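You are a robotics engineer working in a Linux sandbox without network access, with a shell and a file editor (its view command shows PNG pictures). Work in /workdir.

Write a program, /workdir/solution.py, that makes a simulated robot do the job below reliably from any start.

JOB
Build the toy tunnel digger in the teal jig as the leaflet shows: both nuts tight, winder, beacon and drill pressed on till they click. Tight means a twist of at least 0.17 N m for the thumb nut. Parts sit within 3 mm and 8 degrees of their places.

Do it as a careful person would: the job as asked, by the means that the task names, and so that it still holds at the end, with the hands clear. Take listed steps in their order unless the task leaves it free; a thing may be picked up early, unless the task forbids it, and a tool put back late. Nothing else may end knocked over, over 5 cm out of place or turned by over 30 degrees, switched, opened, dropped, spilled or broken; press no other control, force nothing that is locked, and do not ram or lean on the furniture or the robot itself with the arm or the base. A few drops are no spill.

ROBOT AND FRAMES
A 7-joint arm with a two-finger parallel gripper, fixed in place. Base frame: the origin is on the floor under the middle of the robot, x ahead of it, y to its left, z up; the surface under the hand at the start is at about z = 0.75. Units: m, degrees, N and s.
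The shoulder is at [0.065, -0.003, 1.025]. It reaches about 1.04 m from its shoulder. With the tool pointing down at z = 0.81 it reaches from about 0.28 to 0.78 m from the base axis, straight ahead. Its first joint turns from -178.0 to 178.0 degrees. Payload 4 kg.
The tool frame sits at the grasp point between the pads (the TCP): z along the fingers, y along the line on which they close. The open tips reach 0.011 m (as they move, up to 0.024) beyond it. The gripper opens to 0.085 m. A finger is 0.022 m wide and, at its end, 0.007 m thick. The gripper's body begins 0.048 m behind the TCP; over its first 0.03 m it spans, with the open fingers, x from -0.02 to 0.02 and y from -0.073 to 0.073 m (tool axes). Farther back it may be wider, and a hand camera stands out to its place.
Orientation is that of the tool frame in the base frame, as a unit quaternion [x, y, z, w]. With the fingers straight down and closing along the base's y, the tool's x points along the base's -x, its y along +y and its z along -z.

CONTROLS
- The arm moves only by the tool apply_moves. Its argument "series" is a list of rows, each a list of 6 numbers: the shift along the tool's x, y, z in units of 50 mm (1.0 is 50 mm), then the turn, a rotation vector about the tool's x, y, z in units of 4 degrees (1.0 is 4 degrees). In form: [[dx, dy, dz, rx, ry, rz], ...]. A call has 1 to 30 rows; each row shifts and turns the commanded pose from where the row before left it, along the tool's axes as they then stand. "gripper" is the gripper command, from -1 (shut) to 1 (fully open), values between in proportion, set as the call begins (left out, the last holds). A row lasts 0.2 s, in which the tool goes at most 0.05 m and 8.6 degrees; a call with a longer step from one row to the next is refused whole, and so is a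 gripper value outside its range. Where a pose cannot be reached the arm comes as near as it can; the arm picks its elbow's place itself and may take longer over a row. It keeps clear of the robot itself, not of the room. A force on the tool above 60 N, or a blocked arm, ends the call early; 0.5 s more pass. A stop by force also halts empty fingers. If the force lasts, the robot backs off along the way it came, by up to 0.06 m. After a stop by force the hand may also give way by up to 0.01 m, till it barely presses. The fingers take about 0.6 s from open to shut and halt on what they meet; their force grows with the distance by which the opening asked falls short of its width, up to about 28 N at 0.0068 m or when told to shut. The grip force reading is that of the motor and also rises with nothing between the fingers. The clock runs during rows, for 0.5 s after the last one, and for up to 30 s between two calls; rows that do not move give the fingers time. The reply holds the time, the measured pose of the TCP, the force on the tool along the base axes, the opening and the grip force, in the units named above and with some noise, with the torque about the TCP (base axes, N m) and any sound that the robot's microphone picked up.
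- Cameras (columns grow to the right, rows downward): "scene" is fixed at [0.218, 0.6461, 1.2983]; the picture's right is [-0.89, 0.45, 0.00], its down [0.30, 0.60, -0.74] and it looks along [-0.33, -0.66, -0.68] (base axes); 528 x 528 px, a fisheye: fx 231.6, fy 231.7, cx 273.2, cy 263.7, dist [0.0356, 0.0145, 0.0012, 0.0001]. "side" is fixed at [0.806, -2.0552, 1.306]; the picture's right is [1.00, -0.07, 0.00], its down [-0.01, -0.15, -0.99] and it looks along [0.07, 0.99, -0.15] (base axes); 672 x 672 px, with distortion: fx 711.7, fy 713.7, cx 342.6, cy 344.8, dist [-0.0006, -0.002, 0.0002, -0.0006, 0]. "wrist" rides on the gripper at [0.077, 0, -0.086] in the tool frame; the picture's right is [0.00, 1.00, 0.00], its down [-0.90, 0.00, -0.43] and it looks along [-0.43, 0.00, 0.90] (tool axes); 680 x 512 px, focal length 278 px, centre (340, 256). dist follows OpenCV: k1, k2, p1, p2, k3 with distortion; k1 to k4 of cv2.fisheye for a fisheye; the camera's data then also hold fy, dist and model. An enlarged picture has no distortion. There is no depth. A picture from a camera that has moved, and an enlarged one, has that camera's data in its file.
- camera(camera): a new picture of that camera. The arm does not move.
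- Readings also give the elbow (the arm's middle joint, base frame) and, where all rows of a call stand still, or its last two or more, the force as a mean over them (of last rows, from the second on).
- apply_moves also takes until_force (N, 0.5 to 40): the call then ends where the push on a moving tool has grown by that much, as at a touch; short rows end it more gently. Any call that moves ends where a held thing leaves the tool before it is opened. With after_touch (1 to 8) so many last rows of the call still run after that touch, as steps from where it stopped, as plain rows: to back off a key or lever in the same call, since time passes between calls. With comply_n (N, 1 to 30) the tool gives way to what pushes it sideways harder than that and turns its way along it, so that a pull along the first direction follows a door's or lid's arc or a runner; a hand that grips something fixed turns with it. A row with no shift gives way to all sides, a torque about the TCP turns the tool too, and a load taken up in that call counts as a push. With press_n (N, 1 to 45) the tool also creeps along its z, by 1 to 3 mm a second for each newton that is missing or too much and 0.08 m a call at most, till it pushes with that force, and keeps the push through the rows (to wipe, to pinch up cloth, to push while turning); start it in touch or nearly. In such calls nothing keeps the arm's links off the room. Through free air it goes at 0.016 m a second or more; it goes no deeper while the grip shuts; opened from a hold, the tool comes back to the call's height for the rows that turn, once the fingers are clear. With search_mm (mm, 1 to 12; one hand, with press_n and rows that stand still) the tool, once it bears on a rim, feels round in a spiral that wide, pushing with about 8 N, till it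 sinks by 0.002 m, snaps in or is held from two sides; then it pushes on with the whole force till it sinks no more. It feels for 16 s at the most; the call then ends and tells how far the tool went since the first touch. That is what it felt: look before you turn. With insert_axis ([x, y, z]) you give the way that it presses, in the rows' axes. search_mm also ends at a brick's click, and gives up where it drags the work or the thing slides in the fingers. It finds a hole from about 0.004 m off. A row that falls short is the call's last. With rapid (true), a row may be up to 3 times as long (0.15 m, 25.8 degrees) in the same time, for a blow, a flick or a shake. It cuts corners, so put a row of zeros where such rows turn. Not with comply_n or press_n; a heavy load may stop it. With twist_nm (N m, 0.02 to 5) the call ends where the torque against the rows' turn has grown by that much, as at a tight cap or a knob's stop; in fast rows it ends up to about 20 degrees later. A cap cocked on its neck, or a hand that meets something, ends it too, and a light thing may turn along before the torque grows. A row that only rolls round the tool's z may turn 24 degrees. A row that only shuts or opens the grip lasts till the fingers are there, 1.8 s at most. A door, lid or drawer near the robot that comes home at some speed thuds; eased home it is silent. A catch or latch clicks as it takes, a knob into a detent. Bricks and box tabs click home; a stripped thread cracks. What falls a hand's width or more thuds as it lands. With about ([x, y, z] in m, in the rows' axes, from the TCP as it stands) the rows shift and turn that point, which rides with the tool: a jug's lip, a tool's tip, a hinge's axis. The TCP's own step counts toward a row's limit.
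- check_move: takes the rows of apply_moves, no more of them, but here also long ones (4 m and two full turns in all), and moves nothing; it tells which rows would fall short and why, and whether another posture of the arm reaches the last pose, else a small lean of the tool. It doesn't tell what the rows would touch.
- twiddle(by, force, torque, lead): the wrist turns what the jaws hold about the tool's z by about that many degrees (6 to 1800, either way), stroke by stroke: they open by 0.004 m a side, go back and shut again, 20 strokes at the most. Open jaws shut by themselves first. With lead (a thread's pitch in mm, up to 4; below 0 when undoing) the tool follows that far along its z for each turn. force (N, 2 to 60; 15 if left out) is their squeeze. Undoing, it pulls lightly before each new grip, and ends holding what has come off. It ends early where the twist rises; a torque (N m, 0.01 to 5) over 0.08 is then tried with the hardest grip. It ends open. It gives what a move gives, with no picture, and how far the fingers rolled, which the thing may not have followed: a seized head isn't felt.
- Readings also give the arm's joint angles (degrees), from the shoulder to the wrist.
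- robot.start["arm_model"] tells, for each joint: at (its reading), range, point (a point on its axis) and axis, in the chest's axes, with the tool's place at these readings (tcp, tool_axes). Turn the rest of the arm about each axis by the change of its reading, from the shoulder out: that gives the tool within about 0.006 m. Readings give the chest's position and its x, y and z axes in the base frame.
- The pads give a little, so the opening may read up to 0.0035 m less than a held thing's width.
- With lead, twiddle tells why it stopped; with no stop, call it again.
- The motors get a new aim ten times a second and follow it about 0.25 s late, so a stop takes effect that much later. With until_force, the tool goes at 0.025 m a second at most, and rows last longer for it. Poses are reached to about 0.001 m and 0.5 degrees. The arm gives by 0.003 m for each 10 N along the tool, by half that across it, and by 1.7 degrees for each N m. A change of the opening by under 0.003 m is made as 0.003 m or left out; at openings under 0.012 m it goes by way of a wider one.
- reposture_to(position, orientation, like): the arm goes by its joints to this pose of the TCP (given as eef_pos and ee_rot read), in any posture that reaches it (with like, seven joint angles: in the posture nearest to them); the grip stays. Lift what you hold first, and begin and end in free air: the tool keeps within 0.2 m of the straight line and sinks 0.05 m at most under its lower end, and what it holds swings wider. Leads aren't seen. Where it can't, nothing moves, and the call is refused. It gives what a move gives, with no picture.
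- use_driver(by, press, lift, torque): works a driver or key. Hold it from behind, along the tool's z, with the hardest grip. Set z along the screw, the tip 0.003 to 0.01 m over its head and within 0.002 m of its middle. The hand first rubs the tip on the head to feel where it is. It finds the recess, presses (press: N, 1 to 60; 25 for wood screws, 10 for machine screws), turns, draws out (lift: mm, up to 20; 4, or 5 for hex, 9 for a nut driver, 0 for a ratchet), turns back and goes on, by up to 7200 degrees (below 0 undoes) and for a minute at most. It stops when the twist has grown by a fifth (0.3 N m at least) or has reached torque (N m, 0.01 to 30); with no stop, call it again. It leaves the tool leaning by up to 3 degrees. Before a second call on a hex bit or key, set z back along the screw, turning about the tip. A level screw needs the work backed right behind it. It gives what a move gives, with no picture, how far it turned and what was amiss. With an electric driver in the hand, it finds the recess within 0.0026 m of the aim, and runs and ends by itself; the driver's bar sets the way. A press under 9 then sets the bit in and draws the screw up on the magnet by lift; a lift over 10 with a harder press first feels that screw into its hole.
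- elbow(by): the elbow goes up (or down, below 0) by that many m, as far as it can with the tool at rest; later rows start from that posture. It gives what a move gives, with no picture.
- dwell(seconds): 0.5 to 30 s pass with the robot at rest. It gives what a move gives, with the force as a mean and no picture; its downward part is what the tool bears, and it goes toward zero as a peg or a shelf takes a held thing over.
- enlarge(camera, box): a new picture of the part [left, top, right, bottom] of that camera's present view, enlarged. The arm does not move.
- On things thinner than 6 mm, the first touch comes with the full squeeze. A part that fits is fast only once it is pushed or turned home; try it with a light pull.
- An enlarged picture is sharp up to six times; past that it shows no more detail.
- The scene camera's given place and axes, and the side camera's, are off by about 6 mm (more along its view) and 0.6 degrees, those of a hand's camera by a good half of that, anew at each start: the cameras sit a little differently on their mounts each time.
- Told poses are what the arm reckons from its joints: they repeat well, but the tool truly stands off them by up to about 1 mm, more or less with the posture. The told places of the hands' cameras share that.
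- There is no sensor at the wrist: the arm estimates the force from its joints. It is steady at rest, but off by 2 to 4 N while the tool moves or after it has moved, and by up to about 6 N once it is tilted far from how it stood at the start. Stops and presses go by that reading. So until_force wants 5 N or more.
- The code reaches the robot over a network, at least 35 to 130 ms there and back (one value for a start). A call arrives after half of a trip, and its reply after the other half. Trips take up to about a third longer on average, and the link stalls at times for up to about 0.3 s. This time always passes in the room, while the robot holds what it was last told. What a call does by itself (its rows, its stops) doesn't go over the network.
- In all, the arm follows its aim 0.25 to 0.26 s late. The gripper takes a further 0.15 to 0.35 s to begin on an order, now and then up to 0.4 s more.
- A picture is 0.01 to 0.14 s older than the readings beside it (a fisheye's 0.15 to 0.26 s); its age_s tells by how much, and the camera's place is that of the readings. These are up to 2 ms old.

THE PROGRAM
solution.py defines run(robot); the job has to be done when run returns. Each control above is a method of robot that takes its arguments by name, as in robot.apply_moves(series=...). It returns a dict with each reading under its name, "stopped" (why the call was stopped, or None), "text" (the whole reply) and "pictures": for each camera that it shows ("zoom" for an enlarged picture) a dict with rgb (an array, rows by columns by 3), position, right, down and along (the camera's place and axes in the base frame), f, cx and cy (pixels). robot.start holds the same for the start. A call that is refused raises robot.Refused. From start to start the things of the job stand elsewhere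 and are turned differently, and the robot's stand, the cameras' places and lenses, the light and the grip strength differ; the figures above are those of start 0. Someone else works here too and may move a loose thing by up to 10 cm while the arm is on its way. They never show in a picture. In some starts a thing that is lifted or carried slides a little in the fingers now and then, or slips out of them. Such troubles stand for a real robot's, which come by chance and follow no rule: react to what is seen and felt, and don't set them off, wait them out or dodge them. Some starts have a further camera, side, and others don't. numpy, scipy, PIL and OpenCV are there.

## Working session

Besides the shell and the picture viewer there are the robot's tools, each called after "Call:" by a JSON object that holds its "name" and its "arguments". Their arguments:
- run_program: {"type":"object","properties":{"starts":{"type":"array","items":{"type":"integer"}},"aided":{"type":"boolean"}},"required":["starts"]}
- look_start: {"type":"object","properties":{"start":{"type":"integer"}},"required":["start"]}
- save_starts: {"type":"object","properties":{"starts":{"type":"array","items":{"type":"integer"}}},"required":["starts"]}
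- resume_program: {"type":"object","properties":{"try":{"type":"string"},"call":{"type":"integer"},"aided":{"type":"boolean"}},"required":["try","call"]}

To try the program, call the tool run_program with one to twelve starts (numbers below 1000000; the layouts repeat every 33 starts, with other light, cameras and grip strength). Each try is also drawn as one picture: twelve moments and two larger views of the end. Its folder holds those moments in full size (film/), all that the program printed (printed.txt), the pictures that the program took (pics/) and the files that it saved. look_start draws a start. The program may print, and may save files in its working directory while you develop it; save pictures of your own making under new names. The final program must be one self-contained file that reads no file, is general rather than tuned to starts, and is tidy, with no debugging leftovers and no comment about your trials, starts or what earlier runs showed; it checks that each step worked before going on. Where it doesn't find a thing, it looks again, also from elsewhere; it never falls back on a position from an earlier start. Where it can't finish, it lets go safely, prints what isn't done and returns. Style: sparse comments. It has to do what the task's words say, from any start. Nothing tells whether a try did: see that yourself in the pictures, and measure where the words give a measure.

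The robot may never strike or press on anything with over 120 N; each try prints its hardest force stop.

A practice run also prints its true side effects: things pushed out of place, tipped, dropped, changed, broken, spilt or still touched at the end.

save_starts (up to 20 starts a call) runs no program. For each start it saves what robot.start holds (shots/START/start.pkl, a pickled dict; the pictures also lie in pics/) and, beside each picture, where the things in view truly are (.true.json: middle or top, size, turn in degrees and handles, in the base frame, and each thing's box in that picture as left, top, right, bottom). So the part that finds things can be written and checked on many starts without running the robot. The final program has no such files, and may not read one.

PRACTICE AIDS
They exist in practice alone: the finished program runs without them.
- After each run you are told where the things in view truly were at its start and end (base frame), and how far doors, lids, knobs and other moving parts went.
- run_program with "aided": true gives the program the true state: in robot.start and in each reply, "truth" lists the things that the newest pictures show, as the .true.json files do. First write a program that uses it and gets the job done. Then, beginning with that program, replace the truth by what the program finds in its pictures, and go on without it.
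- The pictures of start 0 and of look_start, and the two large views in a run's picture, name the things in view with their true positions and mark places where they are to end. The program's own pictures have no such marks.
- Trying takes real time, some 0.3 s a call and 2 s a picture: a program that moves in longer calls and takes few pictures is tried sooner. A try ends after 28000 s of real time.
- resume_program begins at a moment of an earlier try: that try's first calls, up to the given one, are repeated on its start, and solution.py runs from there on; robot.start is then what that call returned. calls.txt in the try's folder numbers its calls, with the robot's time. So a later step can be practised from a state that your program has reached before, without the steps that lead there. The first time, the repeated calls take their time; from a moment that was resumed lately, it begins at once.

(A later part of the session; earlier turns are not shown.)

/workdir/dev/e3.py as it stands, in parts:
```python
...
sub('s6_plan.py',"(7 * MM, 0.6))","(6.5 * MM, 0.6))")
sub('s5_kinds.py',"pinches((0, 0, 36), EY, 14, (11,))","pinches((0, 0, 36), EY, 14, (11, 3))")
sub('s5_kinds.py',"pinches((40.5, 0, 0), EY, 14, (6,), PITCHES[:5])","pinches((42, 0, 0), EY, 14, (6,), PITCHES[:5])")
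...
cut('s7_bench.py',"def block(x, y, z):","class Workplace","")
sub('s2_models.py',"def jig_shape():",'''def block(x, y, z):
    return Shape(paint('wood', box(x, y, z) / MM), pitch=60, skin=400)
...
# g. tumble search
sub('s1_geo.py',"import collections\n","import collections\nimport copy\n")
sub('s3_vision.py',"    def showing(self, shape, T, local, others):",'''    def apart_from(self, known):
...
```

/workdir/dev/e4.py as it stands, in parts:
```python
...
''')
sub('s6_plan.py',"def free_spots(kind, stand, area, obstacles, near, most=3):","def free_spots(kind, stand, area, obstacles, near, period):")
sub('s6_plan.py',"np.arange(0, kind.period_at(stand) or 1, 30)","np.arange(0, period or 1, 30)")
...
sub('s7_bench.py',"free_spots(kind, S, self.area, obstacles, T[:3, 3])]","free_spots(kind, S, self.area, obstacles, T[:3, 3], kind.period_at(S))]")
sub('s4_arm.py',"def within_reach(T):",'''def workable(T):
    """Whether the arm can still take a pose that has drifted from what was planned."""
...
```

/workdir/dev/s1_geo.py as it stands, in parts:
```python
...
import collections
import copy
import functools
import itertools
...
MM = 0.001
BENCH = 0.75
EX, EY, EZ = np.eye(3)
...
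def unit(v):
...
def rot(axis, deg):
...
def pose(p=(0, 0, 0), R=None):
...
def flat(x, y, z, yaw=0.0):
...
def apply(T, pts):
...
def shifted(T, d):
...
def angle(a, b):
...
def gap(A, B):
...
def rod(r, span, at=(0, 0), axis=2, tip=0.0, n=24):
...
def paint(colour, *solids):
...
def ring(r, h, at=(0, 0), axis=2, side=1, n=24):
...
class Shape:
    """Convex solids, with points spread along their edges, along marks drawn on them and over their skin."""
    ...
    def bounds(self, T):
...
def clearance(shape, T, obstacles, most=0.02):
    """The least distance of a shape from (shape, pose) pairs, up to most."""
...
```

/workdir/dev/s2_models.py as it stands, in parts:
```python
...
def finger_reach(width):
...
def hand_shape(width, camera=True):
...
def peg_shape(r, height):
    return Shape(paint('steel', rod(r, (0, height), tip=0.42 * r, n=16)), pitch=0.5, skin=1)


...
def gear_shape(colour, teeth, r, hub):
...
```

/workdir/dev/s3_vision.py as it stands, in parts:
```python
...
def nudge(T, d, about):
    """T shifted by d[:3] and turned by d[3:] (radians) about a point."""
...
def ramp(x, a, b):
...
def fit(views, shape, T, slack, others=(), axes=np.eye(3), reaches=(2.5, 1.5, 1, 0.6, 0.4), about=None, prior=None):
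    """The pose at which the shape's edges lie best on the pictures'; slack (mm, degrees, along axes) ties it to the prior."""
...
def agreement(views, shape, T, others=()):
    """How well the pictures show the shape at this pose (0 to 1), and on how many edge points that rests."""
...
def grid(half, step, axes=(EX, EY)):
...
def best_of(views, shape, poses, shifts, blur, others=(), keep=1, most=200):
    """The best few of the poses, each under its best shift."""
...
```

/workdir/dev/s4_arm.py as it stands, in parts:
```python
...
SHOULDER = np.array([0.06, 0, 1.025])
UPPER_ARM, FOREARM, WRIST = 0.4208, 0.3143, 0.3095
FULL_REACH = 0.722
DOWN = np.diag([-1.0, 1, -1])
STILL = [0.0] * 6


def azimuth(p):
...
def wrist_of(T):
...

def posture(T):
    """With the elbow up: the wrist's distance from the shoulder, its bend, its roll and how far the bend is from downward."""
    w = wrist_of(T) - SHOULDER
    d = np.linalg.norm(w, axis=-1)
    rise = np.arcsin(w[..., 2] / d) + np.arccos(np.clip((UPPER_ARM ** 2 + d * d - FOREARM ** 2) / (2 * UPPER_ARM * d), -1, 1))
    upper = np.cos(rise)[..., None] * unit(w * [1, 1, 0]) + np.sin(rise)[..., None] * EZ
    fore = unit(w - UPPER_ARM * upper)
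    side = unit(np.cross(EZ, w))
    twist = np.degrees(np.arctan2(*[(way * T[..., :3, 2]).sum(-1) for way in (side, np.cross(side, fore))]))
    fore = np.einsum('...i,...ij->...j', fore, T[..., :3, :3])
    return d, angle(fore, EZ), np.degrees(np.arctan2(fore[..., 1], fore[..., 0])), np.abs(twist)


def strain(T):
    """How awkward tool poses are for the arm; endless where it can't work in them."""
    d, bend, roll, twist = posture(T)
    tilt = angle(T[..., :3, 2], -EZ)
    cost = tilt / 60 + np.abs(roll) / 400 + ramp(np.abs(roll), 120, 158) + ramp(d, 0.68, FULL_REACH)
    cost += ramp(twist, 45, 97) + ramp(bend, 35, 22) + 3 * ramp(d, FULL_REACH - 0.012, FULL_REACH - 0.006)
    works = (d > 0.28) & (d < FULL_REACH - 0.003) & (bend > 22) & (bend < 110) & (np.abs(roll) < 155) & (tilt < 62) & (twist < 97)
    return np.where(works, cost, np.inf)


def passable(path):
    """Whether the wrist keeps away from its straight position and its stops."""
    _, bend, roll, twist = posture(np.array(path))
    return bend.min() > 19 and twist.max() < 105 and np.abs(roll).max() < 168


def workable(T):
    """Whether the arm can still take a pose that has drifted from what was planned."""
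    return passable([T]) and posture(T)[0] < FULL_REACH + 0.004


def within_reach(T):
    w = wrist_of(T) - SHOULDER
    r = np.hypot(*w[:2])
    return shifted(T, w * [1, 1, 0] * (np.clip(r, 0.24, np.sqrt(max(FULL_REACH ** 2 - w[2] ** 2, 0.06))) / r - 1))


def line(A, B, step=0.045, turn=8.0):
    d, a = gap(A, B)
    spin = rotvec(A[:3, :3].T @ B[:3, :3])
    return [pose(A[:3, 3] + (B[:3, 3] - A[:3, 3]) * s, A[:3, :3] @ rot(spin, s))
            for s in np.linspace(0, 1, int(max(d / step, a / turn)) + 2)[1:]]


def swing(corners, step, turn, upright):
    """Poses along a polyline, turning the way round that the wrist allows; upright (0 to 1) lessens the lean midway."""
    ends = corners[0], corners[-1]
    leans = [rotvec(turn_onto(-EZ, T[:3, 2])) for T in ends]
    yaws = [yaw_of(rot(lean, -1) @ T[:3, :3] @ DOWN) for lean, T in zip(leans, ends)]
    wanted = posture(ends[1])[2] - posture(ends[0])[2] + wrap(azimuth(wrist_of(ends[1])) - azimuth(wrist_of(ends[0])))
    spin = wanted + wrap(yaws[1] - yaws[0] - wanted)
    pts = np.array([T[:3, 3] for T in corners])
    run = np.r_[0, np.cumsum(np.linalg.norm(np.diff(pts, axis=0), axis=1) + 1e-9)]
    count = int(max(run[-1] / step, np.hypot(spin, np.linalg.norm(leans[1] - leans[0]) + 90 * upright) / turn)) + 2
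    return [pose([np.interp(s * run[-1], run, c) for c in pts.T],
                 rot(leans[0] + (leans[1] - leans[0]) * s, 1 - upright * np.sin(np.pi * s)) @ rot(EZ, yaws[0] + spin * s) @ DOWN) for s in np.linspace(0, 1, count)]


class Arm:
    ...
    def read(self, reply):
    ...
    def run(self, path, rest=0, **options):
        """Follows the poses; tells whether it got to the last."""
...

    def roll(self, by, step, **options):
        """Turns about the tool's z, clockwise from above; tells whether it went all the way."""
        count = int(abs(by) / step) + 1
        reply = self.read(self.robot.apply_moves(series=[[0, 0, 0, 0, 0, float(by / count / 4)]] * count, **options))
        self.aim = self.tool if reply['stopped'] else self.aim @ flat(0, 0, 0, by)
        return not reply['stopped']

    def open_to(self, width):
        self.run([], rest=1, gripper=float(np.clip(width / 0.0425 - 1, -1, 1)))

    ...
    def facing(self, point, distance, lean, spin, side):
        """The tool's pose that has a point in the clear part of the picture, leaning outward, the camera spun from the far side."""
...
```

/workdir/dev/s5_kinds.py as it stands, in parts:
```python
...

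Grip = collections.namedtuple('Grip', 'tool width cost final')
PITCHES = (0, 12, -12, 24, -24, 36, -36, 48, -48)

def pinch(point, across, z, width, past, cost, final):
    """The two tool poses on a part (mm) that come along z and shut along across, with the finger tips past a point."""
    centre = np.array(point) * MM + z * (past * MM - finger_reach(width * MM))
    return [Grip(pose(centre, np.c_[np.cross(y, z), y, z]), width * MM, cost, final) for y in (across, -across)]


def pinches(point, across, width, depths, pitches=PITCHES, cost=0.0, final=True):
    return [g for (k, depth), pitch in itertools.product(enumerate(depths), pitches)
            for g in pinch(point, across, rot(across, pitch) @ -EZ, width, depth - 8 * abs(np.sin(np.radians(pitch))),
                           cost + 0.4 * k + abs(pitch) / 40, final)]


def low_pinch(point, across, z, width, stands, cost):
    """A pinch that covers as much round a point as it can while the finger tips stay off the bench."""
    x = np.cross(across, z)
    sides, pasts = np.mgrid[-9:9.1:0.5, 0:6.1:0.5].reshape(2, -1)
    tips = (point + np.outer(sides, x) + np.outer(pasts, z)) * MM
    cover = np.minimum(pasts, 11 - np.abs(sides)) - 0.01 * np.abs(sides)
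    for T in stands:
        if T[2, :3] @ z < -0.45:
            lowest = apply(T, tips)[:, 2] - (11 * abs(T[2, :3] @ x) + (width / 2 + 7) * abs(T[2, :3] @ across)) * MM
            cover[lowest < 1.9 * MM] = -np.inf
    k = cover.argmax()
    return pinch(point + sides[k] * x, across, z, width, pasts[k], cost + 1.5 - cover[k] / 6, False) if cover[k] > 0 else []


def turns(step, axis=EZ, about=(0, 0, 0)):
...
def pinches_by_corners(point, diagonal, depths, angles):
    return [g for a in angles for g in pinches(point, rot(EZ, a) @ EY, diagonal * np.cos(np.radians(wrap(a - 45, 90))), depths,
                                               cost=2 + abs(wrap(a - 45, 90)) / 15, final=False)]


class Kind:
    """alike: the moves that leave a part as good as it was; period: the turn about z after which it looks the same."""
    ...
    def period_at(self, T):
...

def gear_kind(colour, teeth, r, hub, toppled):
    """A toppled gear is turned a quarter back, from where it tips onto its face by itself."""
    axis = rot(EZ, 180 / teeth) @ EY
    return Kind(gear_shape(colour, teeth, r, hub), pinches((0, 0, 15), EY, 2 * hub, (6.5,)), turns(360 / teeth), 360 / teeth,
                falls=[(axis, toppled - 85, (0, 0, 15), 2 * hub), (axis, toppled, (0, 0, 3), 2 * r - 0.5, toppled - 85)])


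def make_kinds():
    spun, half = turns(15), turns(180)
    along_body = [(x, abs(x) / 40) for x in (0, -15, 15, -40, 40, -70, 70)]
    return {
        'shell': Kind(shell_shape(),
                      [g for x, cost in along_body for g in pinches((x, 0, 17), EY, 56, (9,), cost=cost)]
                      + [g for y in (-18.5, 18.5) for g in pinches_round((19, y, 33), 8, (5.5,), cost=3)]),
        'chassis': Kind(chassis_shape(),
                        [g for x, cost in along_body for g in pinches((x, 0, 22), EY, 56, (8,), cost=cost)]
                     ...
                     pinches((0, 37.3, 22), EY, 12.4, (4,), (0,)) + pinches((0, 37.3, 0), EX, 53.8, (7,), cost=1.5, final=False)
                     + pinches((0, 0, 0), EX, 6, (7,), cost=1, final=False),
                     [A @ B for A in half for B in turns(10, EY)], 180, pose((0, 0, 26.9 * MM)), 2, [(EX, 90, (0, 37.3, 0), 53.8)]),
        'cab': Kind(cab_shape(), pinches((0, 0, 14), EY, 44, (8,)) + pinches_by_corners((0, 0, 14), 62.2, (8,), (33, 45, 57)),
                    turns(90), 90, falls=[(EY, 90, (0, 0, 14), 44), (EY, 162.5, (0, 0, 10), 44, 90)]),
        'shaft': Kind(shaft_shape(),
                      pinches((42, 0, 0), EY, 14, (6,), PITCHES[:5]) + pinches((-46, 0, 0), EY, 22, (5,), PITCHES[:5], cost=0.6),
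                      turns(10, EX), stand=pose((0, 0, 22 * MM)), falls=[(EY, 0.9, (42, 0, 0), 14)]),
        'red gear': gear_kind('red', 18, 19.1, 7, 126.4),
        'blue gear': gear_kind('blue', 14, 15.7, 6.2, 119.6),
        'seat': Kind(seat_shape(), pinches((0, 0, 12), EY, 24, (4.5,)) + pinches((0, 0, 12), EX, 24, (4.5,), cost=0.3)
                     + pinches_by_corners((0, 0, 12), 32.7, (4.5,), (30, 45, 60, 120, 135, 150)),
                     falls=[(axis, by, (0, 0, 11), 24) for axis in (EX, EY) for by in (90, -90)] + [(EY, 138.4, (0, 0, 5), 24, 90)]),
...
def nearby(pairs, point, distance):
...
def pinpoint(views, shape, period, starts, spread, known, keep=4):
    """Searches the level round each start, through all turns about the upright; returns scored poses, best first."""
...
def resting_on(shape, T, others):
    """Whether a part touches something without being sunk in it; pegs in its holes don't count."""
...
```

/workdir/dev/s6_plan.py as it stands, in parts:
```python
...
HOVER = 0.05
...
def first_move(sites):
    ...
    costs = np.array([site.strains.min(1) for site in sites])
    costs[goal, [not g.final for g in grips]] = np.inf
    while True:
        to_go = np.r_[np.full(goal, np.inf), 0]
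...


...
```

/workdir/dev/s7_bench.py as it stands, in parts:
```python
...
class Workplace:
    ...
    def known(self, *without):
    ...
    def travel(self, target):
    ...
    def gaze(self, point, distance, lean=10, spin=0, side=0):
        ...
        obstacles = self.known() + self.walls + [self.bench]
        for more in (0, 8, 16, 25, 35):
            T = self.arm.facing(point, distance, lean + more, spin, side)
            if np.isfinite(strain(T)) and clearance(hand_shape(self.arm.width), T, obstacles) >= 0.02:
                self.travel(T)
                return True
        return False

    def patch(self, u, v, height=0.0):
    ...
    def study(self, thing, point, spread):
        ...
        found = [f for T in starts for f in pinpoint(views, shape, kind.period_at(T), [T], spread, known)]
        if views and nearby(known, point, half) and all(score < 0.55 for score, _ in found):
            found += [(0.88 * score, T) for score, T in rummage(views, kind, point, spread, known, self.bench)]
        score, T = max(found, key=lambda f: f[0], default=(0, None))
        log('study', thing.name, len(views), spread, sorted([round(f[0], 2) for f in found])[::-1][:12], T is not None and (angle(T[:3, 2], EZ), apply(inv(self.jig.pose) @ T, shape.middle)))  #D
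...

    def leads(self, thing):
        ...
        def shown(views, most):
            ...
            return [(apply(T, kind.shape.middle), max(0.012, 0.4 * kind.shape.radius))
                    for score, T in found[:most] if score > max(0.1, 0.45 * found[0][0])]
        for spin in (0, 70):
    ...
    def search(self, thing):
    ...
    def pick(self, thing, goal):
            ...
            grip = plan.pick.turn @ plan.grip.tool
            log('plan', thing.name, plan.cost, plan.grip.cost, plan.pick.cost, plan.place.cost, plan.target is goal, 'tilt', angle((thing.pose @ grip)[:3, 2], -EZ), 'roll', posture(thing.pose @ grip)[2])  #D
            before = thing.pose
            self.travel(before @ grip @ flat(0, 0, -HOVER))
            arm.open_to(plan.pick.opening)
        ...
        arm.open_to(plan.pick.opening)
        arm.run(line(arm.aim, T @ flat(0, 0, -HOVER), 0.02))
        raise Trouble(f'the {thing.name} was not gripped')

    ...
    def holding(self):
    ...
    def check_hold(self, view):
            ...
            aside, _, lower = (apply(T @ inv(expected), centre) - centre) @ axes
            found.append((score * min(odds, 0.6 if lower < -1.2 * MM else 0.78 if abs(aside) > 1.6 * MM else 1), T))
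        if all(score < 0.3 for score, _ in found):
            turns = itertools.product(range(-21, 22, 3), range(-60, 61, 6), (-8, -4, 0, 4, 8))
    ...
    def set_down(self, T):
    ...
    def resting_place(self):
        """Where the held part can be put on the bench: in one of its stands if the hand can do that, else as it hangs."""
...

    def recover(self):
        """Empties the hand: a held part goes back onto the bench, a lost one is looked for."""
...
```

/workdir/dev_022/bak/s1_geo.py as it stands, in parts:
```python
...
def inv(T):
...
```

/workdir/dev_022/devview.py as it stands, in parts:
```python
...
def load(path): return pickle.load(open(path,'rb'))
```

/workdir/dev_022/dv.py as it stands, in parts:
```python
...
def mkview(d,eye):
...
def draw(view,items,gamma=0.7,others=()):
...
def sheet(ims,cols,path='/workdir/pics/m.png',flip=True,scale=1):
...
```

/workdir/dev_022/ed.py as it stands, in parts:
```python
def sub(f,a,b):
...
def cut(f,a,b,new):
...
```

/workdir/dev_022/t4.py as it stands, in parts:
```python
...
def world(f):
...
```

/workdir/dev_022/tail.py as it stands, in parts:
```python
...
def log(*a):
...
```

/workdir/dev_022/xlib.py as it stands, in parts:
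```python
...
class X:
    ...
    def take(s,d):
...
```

```bash
cd /workdir/dev; cp -r /workdir/dev /workdir/dev_024; cat ed.py; cat > e5.py <<'E'
from ed import *
# --- peg
sub('s2_models.py', """    return Shape(paint('steel', rod(r, (0, height), tip=0.42 * r, n=16)), pitch=0.5, skin=1)""",
 """    return Shape(paint('steel', rod(r, (-2, height), tip=0.42 * r, n=16)), [ring(0.58 * r, height, n=16)], pitch=0.5, skin=1)""")

# --- posture, reach
cut('s4_arm.py', 'def posture(T):', 'def line(A, B', '''def posture(T):
    """The arm with its elbow up. twist: how far the wrist's bend is from downward; headroom: the elbow's distance from the mast."""
    w = wrist_of(T) - SHOULDER
    d = np.linalg.norm(w, axis=-1)
    rise = np.arcsin(w[..., 2] / d) + np.arccos(np.clip((UPPER_ARM ** 2 + d * d - FOREARM ** 2) / (2 * UPPER_ARM * d), -1, 1))
    upper = np.cos(rise)[..., None] * unit(w * [1, 1, 0]) + np.sin(rise)[..., None] * EZ
    fore = unit(w - UPPER_ARM * upper)
    side = unit(np.cross(EZ, w))
    twist = np.degrees(np.arctan2(*[(way * T[..., :3, 2]).sum(-1) for way in (side, np.cross(side, fore))]))
    fore = np.einsum('...i,...ij->...j', fore, T[..., :3, :3])
    headroom = np.linalg.norm(SHOULDER + UPPER_ARM * upper - MAST, axis=-1) - MAST_RADIUS
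    return Posture(d, angle(fore, EZ), np.degrees(np.arctan2(fore[..., 1], fore[..., 0])), np.abs(twist), headroom)


def strain(T):
    """How awkward tool poses are for the arm; endless where it can't work in them."""
    d, bend, roll, twist, headroom = posture(T)
    tilt = angle(T[..., :3, 2], -EZ)
    cost = tilt / 60 + np.abs(roll) / 400 + ramp(np.abs(roll), 120, 158) + ramp(d, 0.68, FULL_REACH)
    cost += ramp(twist, 45, 97) + ramp(bend, 35, 22) + 3 * ramp(d, FULL_REACH - 0.012, FULL_REACH - 0.006)
    works = (d > 0.28) & (d < FULL_REACH - 0.003) & (bend > 22) & (bend < 110) & (np.abs(roll) < 155) & (tilt < 62) & (twist < 97)
    return np.where(works & (headroom > 0), cost, np.inf)


def passable(path):
    """Whether the wrist keeps away from its straight position and its stops."""
    arm = posture(np.array(path))
    return arm.bend.min() > 19 and arm.twist.max() < 105 and np.abs(arm.roll).max() < 168


def workable(T):
    """Whether the arm can still take a pose that has drifted from what was planned."""
    return passable([T]) and posture(T).reach < FULL_REACH + 0.004


def within_reach(T):
    """The nearest pose, further in or further out, that the arm can take."""
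    w = wrist_of(T) - SHOULDER
    for shifts in (np.zeros(1), np.arange(0.24 - np.hypot(*w[:2]), 0.2, 0.002)):
        options = np.repeat(T[None], len(shifts), 0)
        options[:, :3, 3] += np.outer(shifts, unit(w * [1, 1, 0]))
        arm = posture(options)
        fine = (arm.reach <= FULL_REACH) & (arm.bend < 112) & (arm.headroom > 0)
        if fine.any():
            return options[fine][np.abs(shifts[fine]).argmin()]
    return T


''')
sub('s4_arm.py', "FULL_REACH = 0.722\n", "FULL_REACH = 0.722\nMAST, MAST_RADIUS = np.array([-0.12, 0, 1.445]), 0.205\n")
sub('s4_arm.py', "STILL = [0.0] * 6\n", "STILL = [0.0] * 6\nPosture = collections.namedtuple('Posture', 'reach bend roll twist headroom')\n")
sub('s4_arm.py', "wanted = posture(ends[1])[2] - posture(ends[0])[2] +", "wanted = posture(ends[1]).roll - posture(ends[0]).roll +")
cut('s4_arm.py', '    def roll(self', '    def open_to(', '''    def spin(self, by, axis, **options):
        """Turns about an axis (tool frame) through the TCP; tells whether it went all the way."""
        count = int(abs(by) / (14 if axis[2] == 1 else 8)) + 1
        reply = self.read(self.robot.apply_moves(series=[[0, 0, 0, *map(float, axis * by / count / 4)]] * count, **options))
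        self.aim = self.tool if reply['stopped'] else self.aim @ pose(R=rot(axis, by))
        return not reply['stopped']

''')

# --- grips: cost of fitting with them
sub('s5_kinds.py', "Grip = collections.namedtuple('Grip', 'tool width cost final')", "# fitting: what it costs on top to put the part onto the toy with this grip\nGrip = collections.namedtuple('Grip', 'tool width cost fitting')")
sub('s5_kinds.py', "def pinch(point, across, z, width, past, cost, final):", "def pinch(point, across, z, width, past, cost, fitting):")
sub('s5_kinds.py', "width * MM, cost, final) for y in", "width * MM, cost, fitting) for y in")
sub('s5_kinds.py', "pitches=PITCHES, cost=0.0, final=True):", "pitches=PITCHES, cost=0.0, fitting=0.0):")
sub('s5_kinds.py', "cost + 0.4 * k + abs(pitch) / 40, final)]", "cost + 0.4 * k + abs(pitch) / 40, fitting + 4 * ramp(abs(pitch), 24, 48))]")
sub('s5_kinds.py', "cost + 1.5 - cover[k] / 6, False)", "cost + 1.5 - cover[k] / 6, np.inf)")
s = open('s5_kinds.py').read().replace('final=False', 'fitting=np.inf'); open('s5_kinds.py', 'w').write(s)
sub('s6_plan.py', "    costs[goal, [not g.final for g in grips]] = np.inf\n", "    fitting = np.outer(np.arange(len(sites)) == goal, np.minimum([g.fitting for g in grips], 1e6)) * (sites[goal].exit is not None)\n")
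E
grep -n "final" s*.py; cat t21.py
```

```text
def sub(f,a,b):
    s=open(f).read(); assert s.count(a)==1,(f,a,s.count(a)); open(f,'w').write(s.replace(a,b))
def cut(f,a,b,new):
    s=open(f).read(); i=s.index(a); j=s.index(b,i) if b else len(s); open(f,'w').write(s[:i]+new+s[j:])
s5_kinds.py:5:Grip = collections.namedtuple('Grip', 'tool width cost final')
s5_kinds.py:9:def pinch(point, across, z, width, past, cost, final):
s5_kinds.py:12:    return [Grip(pose(centre, np.c_[np.cross(y, z), y, z]), width * MM, cost, final) for y in (across, -across)]
s5_kinds.py:15:def pinches(point, across, width, depths, pitches=PITCHES, cost=0.0, final=True):
s5_kinds.py:18:                           cost + 0.4 * k + abs(pitch) / 40, final)]
s5_kinds.py:45:                                               cost=2 + abs(wrap(a - 45, 90)) / 15, final=False)]
s5_kinds.py:111:                     pinches((0, 37.3, 22), EY, 12.4, (4,), (0,)) + pinches((0, 37.3, 0), EX, 53.8, (7,), cost=1.5, final=False)
s5_kinds.py:112:                     + pinches((0, 0, 0), EX, 6, (7,), cost=1, final=False),
s6_plan.py:56:    costs[goal, [not g.final for g in grips]] = np.inf
s7_bench.py:203:        finally:
from t4 import *
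def rum(run,calls,name,point=None,spread=.07):
    fs=[f'{run}/v{c}.pkl' for c in calls]; w=world(fs[0]); views=[mkview(pickle.load(open(f,'rb'))['view'],w.arm) for f in fs]
    for v in views: del v.cache
    k=w.kinds[name]; t=time.time(); A,st=k.attitudes()
    r=rummage(views,k,point,spread,w.known(),w.bench); print(len(A),st,[round(f[0],2) for f in r],time.time()-t)
    if r:
        T=r[0][1]; print((inv(w.jig.pose)@T)[:3,3],angle(T[:3,2],EZ)); sheet([draw(v,[(k.shape,T)],others=w.known()) for v in views],len(views),scale=.7)
    return w,r
if __name__=='__main__':
    w=world('../runs/023_start5/v0096.pkl')
    print({n:(len(a),s) for n,k in w.kinds.items() for a,s in [k.attitudes()]})
    rum('../runs/023_start5',['0096','0098','0102'],'axle',apply(w.jig.pose,(-.064,0,.04)))
```

```bash
cd /workdir/dev; grep -c MAST s4_arm.py; ls -d ../dev_024; python - <<'E'
s=open('e5.py').read()
i=s.index("sub('s6_plan.py', \"    costs[goal")
s=s[:i]+'''sub('s6_plan.py', "    costs[goal, [not g.final for g in grips]] = np.inf\\n", """    fitting = np.zeros_like(costs)
    if sites[goal].exit is not None:
        fitting[goal] = [g.fitting for g in grips]
""")
sub('s6_plan.py', "onward = costs + to_go[:, None]", "onward = costs + fitting + to_go[:, None]")

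# --- polish
cut('s5_kinds.py', "        if sum(gap(T, other)[0] < 2 * step for _, other in found) > 4:", None, """        if sum(gap(T, other)[0] < 2 * step for _, other in found) < 5:
            found += polish(views, shape, T, step, turn, others, bench)
    return sorted(found, key=lambda f: -f[0])
""")
sub('s5_kinds.py', "def rummage(views", """def polish(views, shape, T, step, turn, others, bench, grades=(0.5, 0.25)):
    \\"\\"\\"Refines a rough pose in all six ways; returns it with its score if the part could rest there.\\"\\"\\"
    for fine in grades:
        poses = [nudge(T, np.r_[0, 0, 0, np.radians(a)], apply(T, shape.middle)) for a in grid(fine * turn, fine * turn, np.eye(3))]
        _, T = best_of(views, shape, poses, grid(2 * fine * step, fine * step, np.eye(3)), fine * step, most=120)[0]
    T = fit(views, shape, T, (4, 4, 4, 8, 8, 8), others, reaches=(step / MM / 2 + 1, 1.8, 1.3, 0.9, 0.6))
    score, count = agreement(views, shape, T, others)
    return [(score * count / (count + 10), T)] if resting_on(shape, T, [*others, bench]) else []


def rummage(views""")
'''
open('e5.py','w').write(s)
E
python e5.py && cat > t23.py <<'E'
from t4 import *
def views_of(run,calls):
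    fs=[f'{run}/v{c}.pkl' for c in calls]; w=world(fs[0]); views=[mkview(pickle.load(open(f,'rb'))['view'],w.arm) for f in fs]
    for v in views: del v.cache
    return w,views
if __name__=='__main__':
  for c in ('0155','0161'):
    w,views=views_of('../runs/024_start28',[c+k for k in '012'])
    k=w.kinds['blue gear']; point=apply(w.jig.pose,(-.268,-.116,.01))
    starts=[shifted(s,np.r_[(point-apply(s,k.shape.middle))[:2],BENCH]) for s in k.stands]
    f=sorted([f for T in starts for f in pinpoint(views,k.shape,k.period_at(T),[T],.012,w.known())],key=lambda f:-f[0])
    for s,T in f[:4]:
        t=time.time(); r=polish(views,k.shape,T,2*MM,12,[],w.bench,(1,.5,.25))
        print(s,[(round(a,2),angle(b[:3,2],EZ),np.degrees(np.arctan2(b[2,1],b[2,0]))%(360/14),(apply(b,k.shape.corners)[:,2].min()-BENCH)/MM) for a,b in r],time.time()-t)
  print([ (np.degrees(np.arctan2(b[2,1],b[2,0]))%(360/14)) for b in k.stands])
  T=polish(views,k.shape,f[0][1],2*MM,12,[],w.bench,(1,.5,.25))[0][1]
  pickle.dump(T,open('gear28.pkl','wb'))
  sheet([draw(v,[(k.shape,T)]) for v in views],3,scale=.8)
E
python t23.py
```

```text
0
../dev_024
0.1154554594137591 [(0.45, np.float64(115.48305852418564), np.float64(3.320007684805674), np.float64(-1.3109728052387304))] 0.6525633335113525
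0.1128099889007539 [(0.45, np.float64(115.48614515421313), np.float64(3.3044632676636425), np.float64(-1.311335323379903))] 0.538093090057373
0.1128099889007539 [(0.45, np.float64(115.48614515421308), np.float64(3.3044632676636425), np.float64(-1.311335323379903))] 0.5498418807983398
0.028453906489137027 [(0.04, np.float64(34.49973883386512), np.float64(6.780014563426093), np.float64(-1.8427039389083966))] 0.3313024044036865
0.09529059355630692 [(0.44, np.float64(115.43957023452371), np.float64(3.321115759041831), np.float64(-0.9687242698320775))] 0.36192846298217773
0.09529059355630692 [(0.44, np.float64(115.43957023452384), np.float64(3.3211157590418026), np.float64(-0.9687242698320775))] 0.28912925720214844
0.07473060889604391 [(0.44, np.float64(115.43609675132144), np.float64(3.32776449418499), np.float64(-0.9646267889634741))] 0.2865774631500244
0.029891888299146633 [] 0.2744724750518799
[np.float64(0.0), np.float64(12.857142857142868), np.float64(12.857142857142868)]
```

View /workdir/pics/m.png

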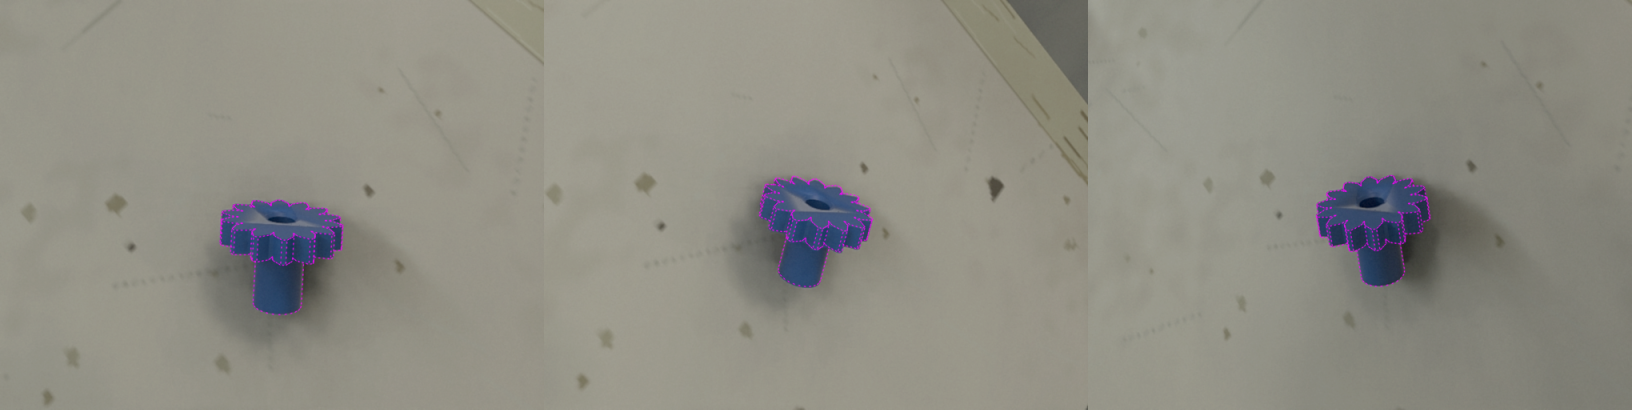

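```bash
cd /workdir/dev; cat > e6.py <<'E'
from ed import *
cut('s5_kinds.py', 'def gear_kind(', 'def make_kinds', '''def gear_kind(colour, teeth, r, hub, toppled):
    """A toppled gear is turned a quarter back, from where it tips onto its face by itself."""
    axes = [rot(EZ, share * 360 / teeth) @ EY for share in (0, 0.33, 0.67)]
    falls = [fall for axis in axes
             for fall in ((axis, toppled - 85, (0, 0, 15), 2 * hub), (axis, toppled, (0, 0, 3), 2 * r - 2, toppled - 85))]
    return Kind(gear_shape(colour, teeth, r, hub), pinches((0, 0, 15), EY, 2 * hub, (6.5,)), turns(360 / teeth), 360 / teeth, falls=falls)


''')
sub('s5_kinds.py', "19.1, 7, 126.4)", "19.1, 7, 123)")
sub('s5_kinds.py', "15.7, 6.2, 119.6)", "15.7, 6.2, 115.5)")

f = 's7_bench.py'
sub(f, """        for more in (0, 8, 16, 25, 35):
            T = self.arm.facing(point, distance, lean + more, spin, side)
            if np.isfinite(strain(T)) and clearance(hand_shape(self.arm.width), T, obstacles) >= 0.02:
                self.travel(T)
                return True
        return False
""", """        for more in (0, 8, -8, 16, -16, 25, -25, 35):
            T = self.arm.facing(point, distance, lean + more, spin, side)
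            if np.isfinite(strain(T)) and clearance(hand_shape(self.arm.width), T, obstacles) >= 0.02:
                with contextlib.suppress(Trouble):
                    self.travel(T)
                    return True
        return False
""")
sub('s1_geo.py', "import copy\n", "import contextlib\nimport copy\n")
sub(f, """        if views and nearby(known, point, half) and all(score < 0.55 for score, _ in found):
            found += [(0.88 * score, T) for score, T in rummage(views, kind, point, spread, known, self.bench)]
""", """        others = nearby(known, point, half)
        for score, T in sorted(found, key=lambda f: -f[0])[:5]:
            if score < 0.55:
                found += [(0.88 * s, S) for s, S in polish(views, shape, T, 2 * MM, 12, others, self.bench, (1, 0.5, 0.25))]
        if views and others and all(score < 0.55 for score, _ in found):
            found += [(0.88 * score, T) for score, T in rummage(views, kind, point, spread, known, self.bench)]
""")
sub(f, "if score > max(0.1, 0.45 * found[0][0])]", "if score > max(0.07, 0.45 * found[0][0])]")
sub(f, "posture(thing.pose @ grip)[2])", "posture(thing.pose @ grip).roll)")
sub(f, "self.travel(before @ grip @ flat(0, 0, -HOVER))", "self.travel(within_reach(before @ grip @ flat(0, 0, -HOVER)))")
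sub(f, "arm.run(line(arm.aim, T @ flat(0, 0, -HOVER), 0.02))", "arm.run(line(arm.aim, within_reach(T @ flat(0, 0, -HOVER)), 0.02))")
sub(f, """            found.append((score * min(odds, 0.6 if lower < -1.2 * MM else 0.78 if abs(aside) > 1.6 * MM else 1), T))
""", """            odds = min(odds, 0.6 if lower < -1.2 * MM else 0.78 if abs(aside) > 1.6 * MM else 1)
            found.append((score * odds / (1 + (gap(T, expected)[1] / 45) ** 2), T))
""")
cut(f, '    def recover(self):', None, '''    def catch(self):
        """After a slip the fingers may have shut on a thinner end of the part; then it counts as held by that."""
        arm = self.arm
        arm.open_to(0)
        if arm.width > 2 * MM:
            T, tips = arm.tool @ inv(self.grip), apply(arm.tool, finger_reach(arm.width) * EZ)
            sunk = max(self.held.shape.bounds(T)[1][2] - tips[2] - 8 * MM, 0)
            self.grip, self.held_width, arm.emptied = inv(shifted(T, -sunk * EZ)) @ arm.tool, arm.width, False
            log('CAUGHT', arm.width, sunk)  #D

    def recover(self):
        """Empties the hand: a held part goes back onto the bench, a lost one is looked for."""
        thing, arm = self.held, self.arm
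        if thing and not self.holding():
            self.catch()
        if self.holding():
            self.set_down(self.resting_place())
        elif thing:
            log('DROPPED', thing.name, apply(inv(self.jig.pose), arm.tool[:3, 3]), arm.sounds)  #D
            self.held, thing.pose = None, arm.tool @ inv(self.grip)
            thing.pose = flat(*thing.pose[:2, 3], BENCH) @ thing.kind.stands[0]
            self.search(thing)
''')
E
python e6.py; cat t14.py t9.py; cat t8.py
```

```text
from t9 import *
rng=np.random.default_rng(0)
for s in map(int,sys.argv[1:]):
    w,L=layout(s); res=[]
    for st in STEPS:
        th=min([t for t in w.loose() if t.name==st.name],key=lambda t:gap(t.pose,w.home(st))[0])
        if st.name in ('nut','cab','seat','red gear','blue gear','axle'):
            S=th.kind.stands[-1]
            for _ in range(50):
                T=flat(*(th.pose[:2,3]+rng.normal(0,.03,2)),BENCH,rng.uniform(0,360))@S
                if clearance(th.shape,T,w.known(th))>0.002: break
            th.pose=T; t=time.time(); r=solve(w,st,th); res.append(f'{r} {time.time()-t:.0f}s')
            if "FAIL" in r: th.pose=w.home(st)
        else: th.pose=w.home(st); w.fitted.append(th)
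    print(s,*res,flush=True)
from t8 import *
def why(w,th):
    src=w.site(th,th.pose); rows=[]
    for i,g in enumerate(th.kind.grips):
        for k in np.flatnonzero(np.isfinite(src.strains[i])):
            T=src.tools[i,k]; h=hand_shape(g.width+.007)
            c=sorted([(min(clearance(h,T@flat(0,0,-z),[(t.shape,t.pose)]) for z in (0,.025,.05)),t.name) for t in w.things if t is not th]+[(clearance(hand_shape(g.width),T,[w.bench]),'bench'),(clearance(h,T,w.walls),'wall'),(clearance(h,T,[(th.shape,th.pose)]),'self')])[0]
            rows.append((round(c[0]*1000,1),c[1],i,round(angle(T[:3,2],-EZ)),round(posture(T)[2]),round(posture(T)[0],3)))
    print(th.name,(inv(w.jig.pose)@th.pose)[:2,3],round(np.hypot(*(th.pose[:2,3]-SHOULDER[:2])),3),len(rows),[tuple(map(lambda x:x if isinstance(x,str) else float(x),r)) for r in sorted(rows)[::-1][:2]])
if __name__=='__main__':
  for s in (7,9,10,15,17):
    w,L=layout(s); start={t:t.pose for t in w.things}
    for k,st in enumerate(STEPS):
        if 'FAIL' in solve(w,st):
            th=w.fitted[-1]; home=th.pose; th.pose=start[th]; print(s,end=' '); why(w,th); th.pose=home
from t6 import *
from truth import truth
NAMES={'black chassis':'chassis','wheel axle':'axle','white motor':'motor','green shaft':'shaft','yellow shell':'shell','exhaust pipe':'pipe','red seat':'seat','orange cab':'cab','thumb nut':'nut','blue beacon':'beacon','silver winder':'winder','red gear':'red gear','blue gear':'blue gear'}
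BASE=world('../runs/018_start0/state0.pkl')
def jig_of(s):
    p=pickle.load(open(f'/workdir/shots/{s}/start.pkl','rb'))['pictures']['scene']
    h,sa,v=cv2.split(cv2.cvtColor(p['rgb'].astype('f4')/255,cv2.COLOR_RGB2HSV))
    ys,xs=np.nonzero((abs(h-183)<20)&(sa>.3)&(v>.12))
    K=np.array([[p['f'],0,p['cx']],[0,p.get('fy',p['f']),p['cy']],[0,0,1.]])
    q=cv2.fisheye.undistortPoints(np.c_[xs,ys].astype('f8')[:,None],K,np.array(p['dist'],'f8'))[:,0]
    ray=q[:,:1]*p['right']+q[:,1:]*np.array(p['down'])+p['along']; P=p['position']+ray*(0.778-p['position'][2])/ray[:,2:]
    c=np.mean([t['centre'] for t in truth(s)],0); P=P[np.linalg.norm(P-c,axis=1)<.35]
    P=P[np.linalg.norm(P-np.median(P,0),axis=1)<.15]
    (x,y),(a,b),ang=cv2.minAreaRect(P[:,:2].astype('f4')*1000)
    if a<b: ang+=90
    az=azimuth([x/1000,y/1000]); ang=45*round(np.mean([az-90+wrap(t['yaw']-az+90,180) for t in truth(s) if t['name']=='wheel axle'])/45); ang=-45 if s==17 else ang; P2=apply(flat(0,0,0,-ang),P); c=np.percentile(P2,[6,94],axis=0).mean(0); x,y,_=apply(flat(0,0,0,ang),c)*1000
    return flat(x/1000,y/1000,BENCH,ang),max(a,b)
def layout(s):
    w=BASE; J,L=jig_of(s); K=w.kinds
    w.things=w.things[:2]; w.jig.pose=J; w.things[1].pose=J@flat(.018,.098,0); w.fitted=[]; w.held=None
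    w.area=J,np.array([-.389,-.235]),np.array([.7,.267]); w.walls=[(sh,J) for sh,_ in w.walls]
    for t in truth(s):
        n=NAMES[t['name']]; k=K[n]; T=flat(*t['centre'][:2],BENCH,t['yaw']-90*(n=='shaft'))@k.stands[0]
        w.things.append(Thing(n,k.shape,T,k))
        if n=='shaft': w.things.append(Thing('rest',REST,T@flat(0,0,-.022)))
    k=K['drill']; w.things.append(Thing('drill',k.shape,J@flat(.187,-.065,0,0)@k.stands[0],k))
    return w,L
REST=rest_shape()
def solve(w,step,thing=None):
    thing=thing or min([t for t in w.things if t.name==step.name and t not in w.fitted],key=lambda t:gap(t.pose,w.home(step))[0])
    goal=w.site(thing,w.home(step),(step.entry+.015)*w.way_out(step)); out=[]
    for _ in range(5):
        try: p=w.plan(thing,goal)
        except Trouble: out.append('FAIL'); break
        out.append(round(float(p.cost),1)); thing.pose=p.target.pose
        if p.target is goal: break
    thing.pose=w.home(step); w.fitted.append(thing); return out
if __name__=='__main__':
  for s in map(int,sys.argv[1:]):
    w,L=layout(s); t=time.time()
    for _ in range(3):
        th,toy=w.hemmed_in(),w.finished_toy()
        if not th: break
        g=w.spots(th,toy)[0]; print(s,'hemmed',th.name,round(w.plan(th,g).cost,1),(inv(w.jig.pose)@g.pose)[:2,3]); th.pose=g.pose
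    res=[(st.name,solve(w,st)) for st in STEPS]
    print(s,f'L{L:.0f} r{np.hypot(*(w.jig.pose[:2,3]-SHOULDER[:2])):.2f} y{yaw_of(w.jig.pose):.0f} t{time.time()-t:.0f}',*[f'{n}{o}' for n,o in res if len(o)>1 or o[0]=='FAIL' or o[0]>5.5],flush=True)
```

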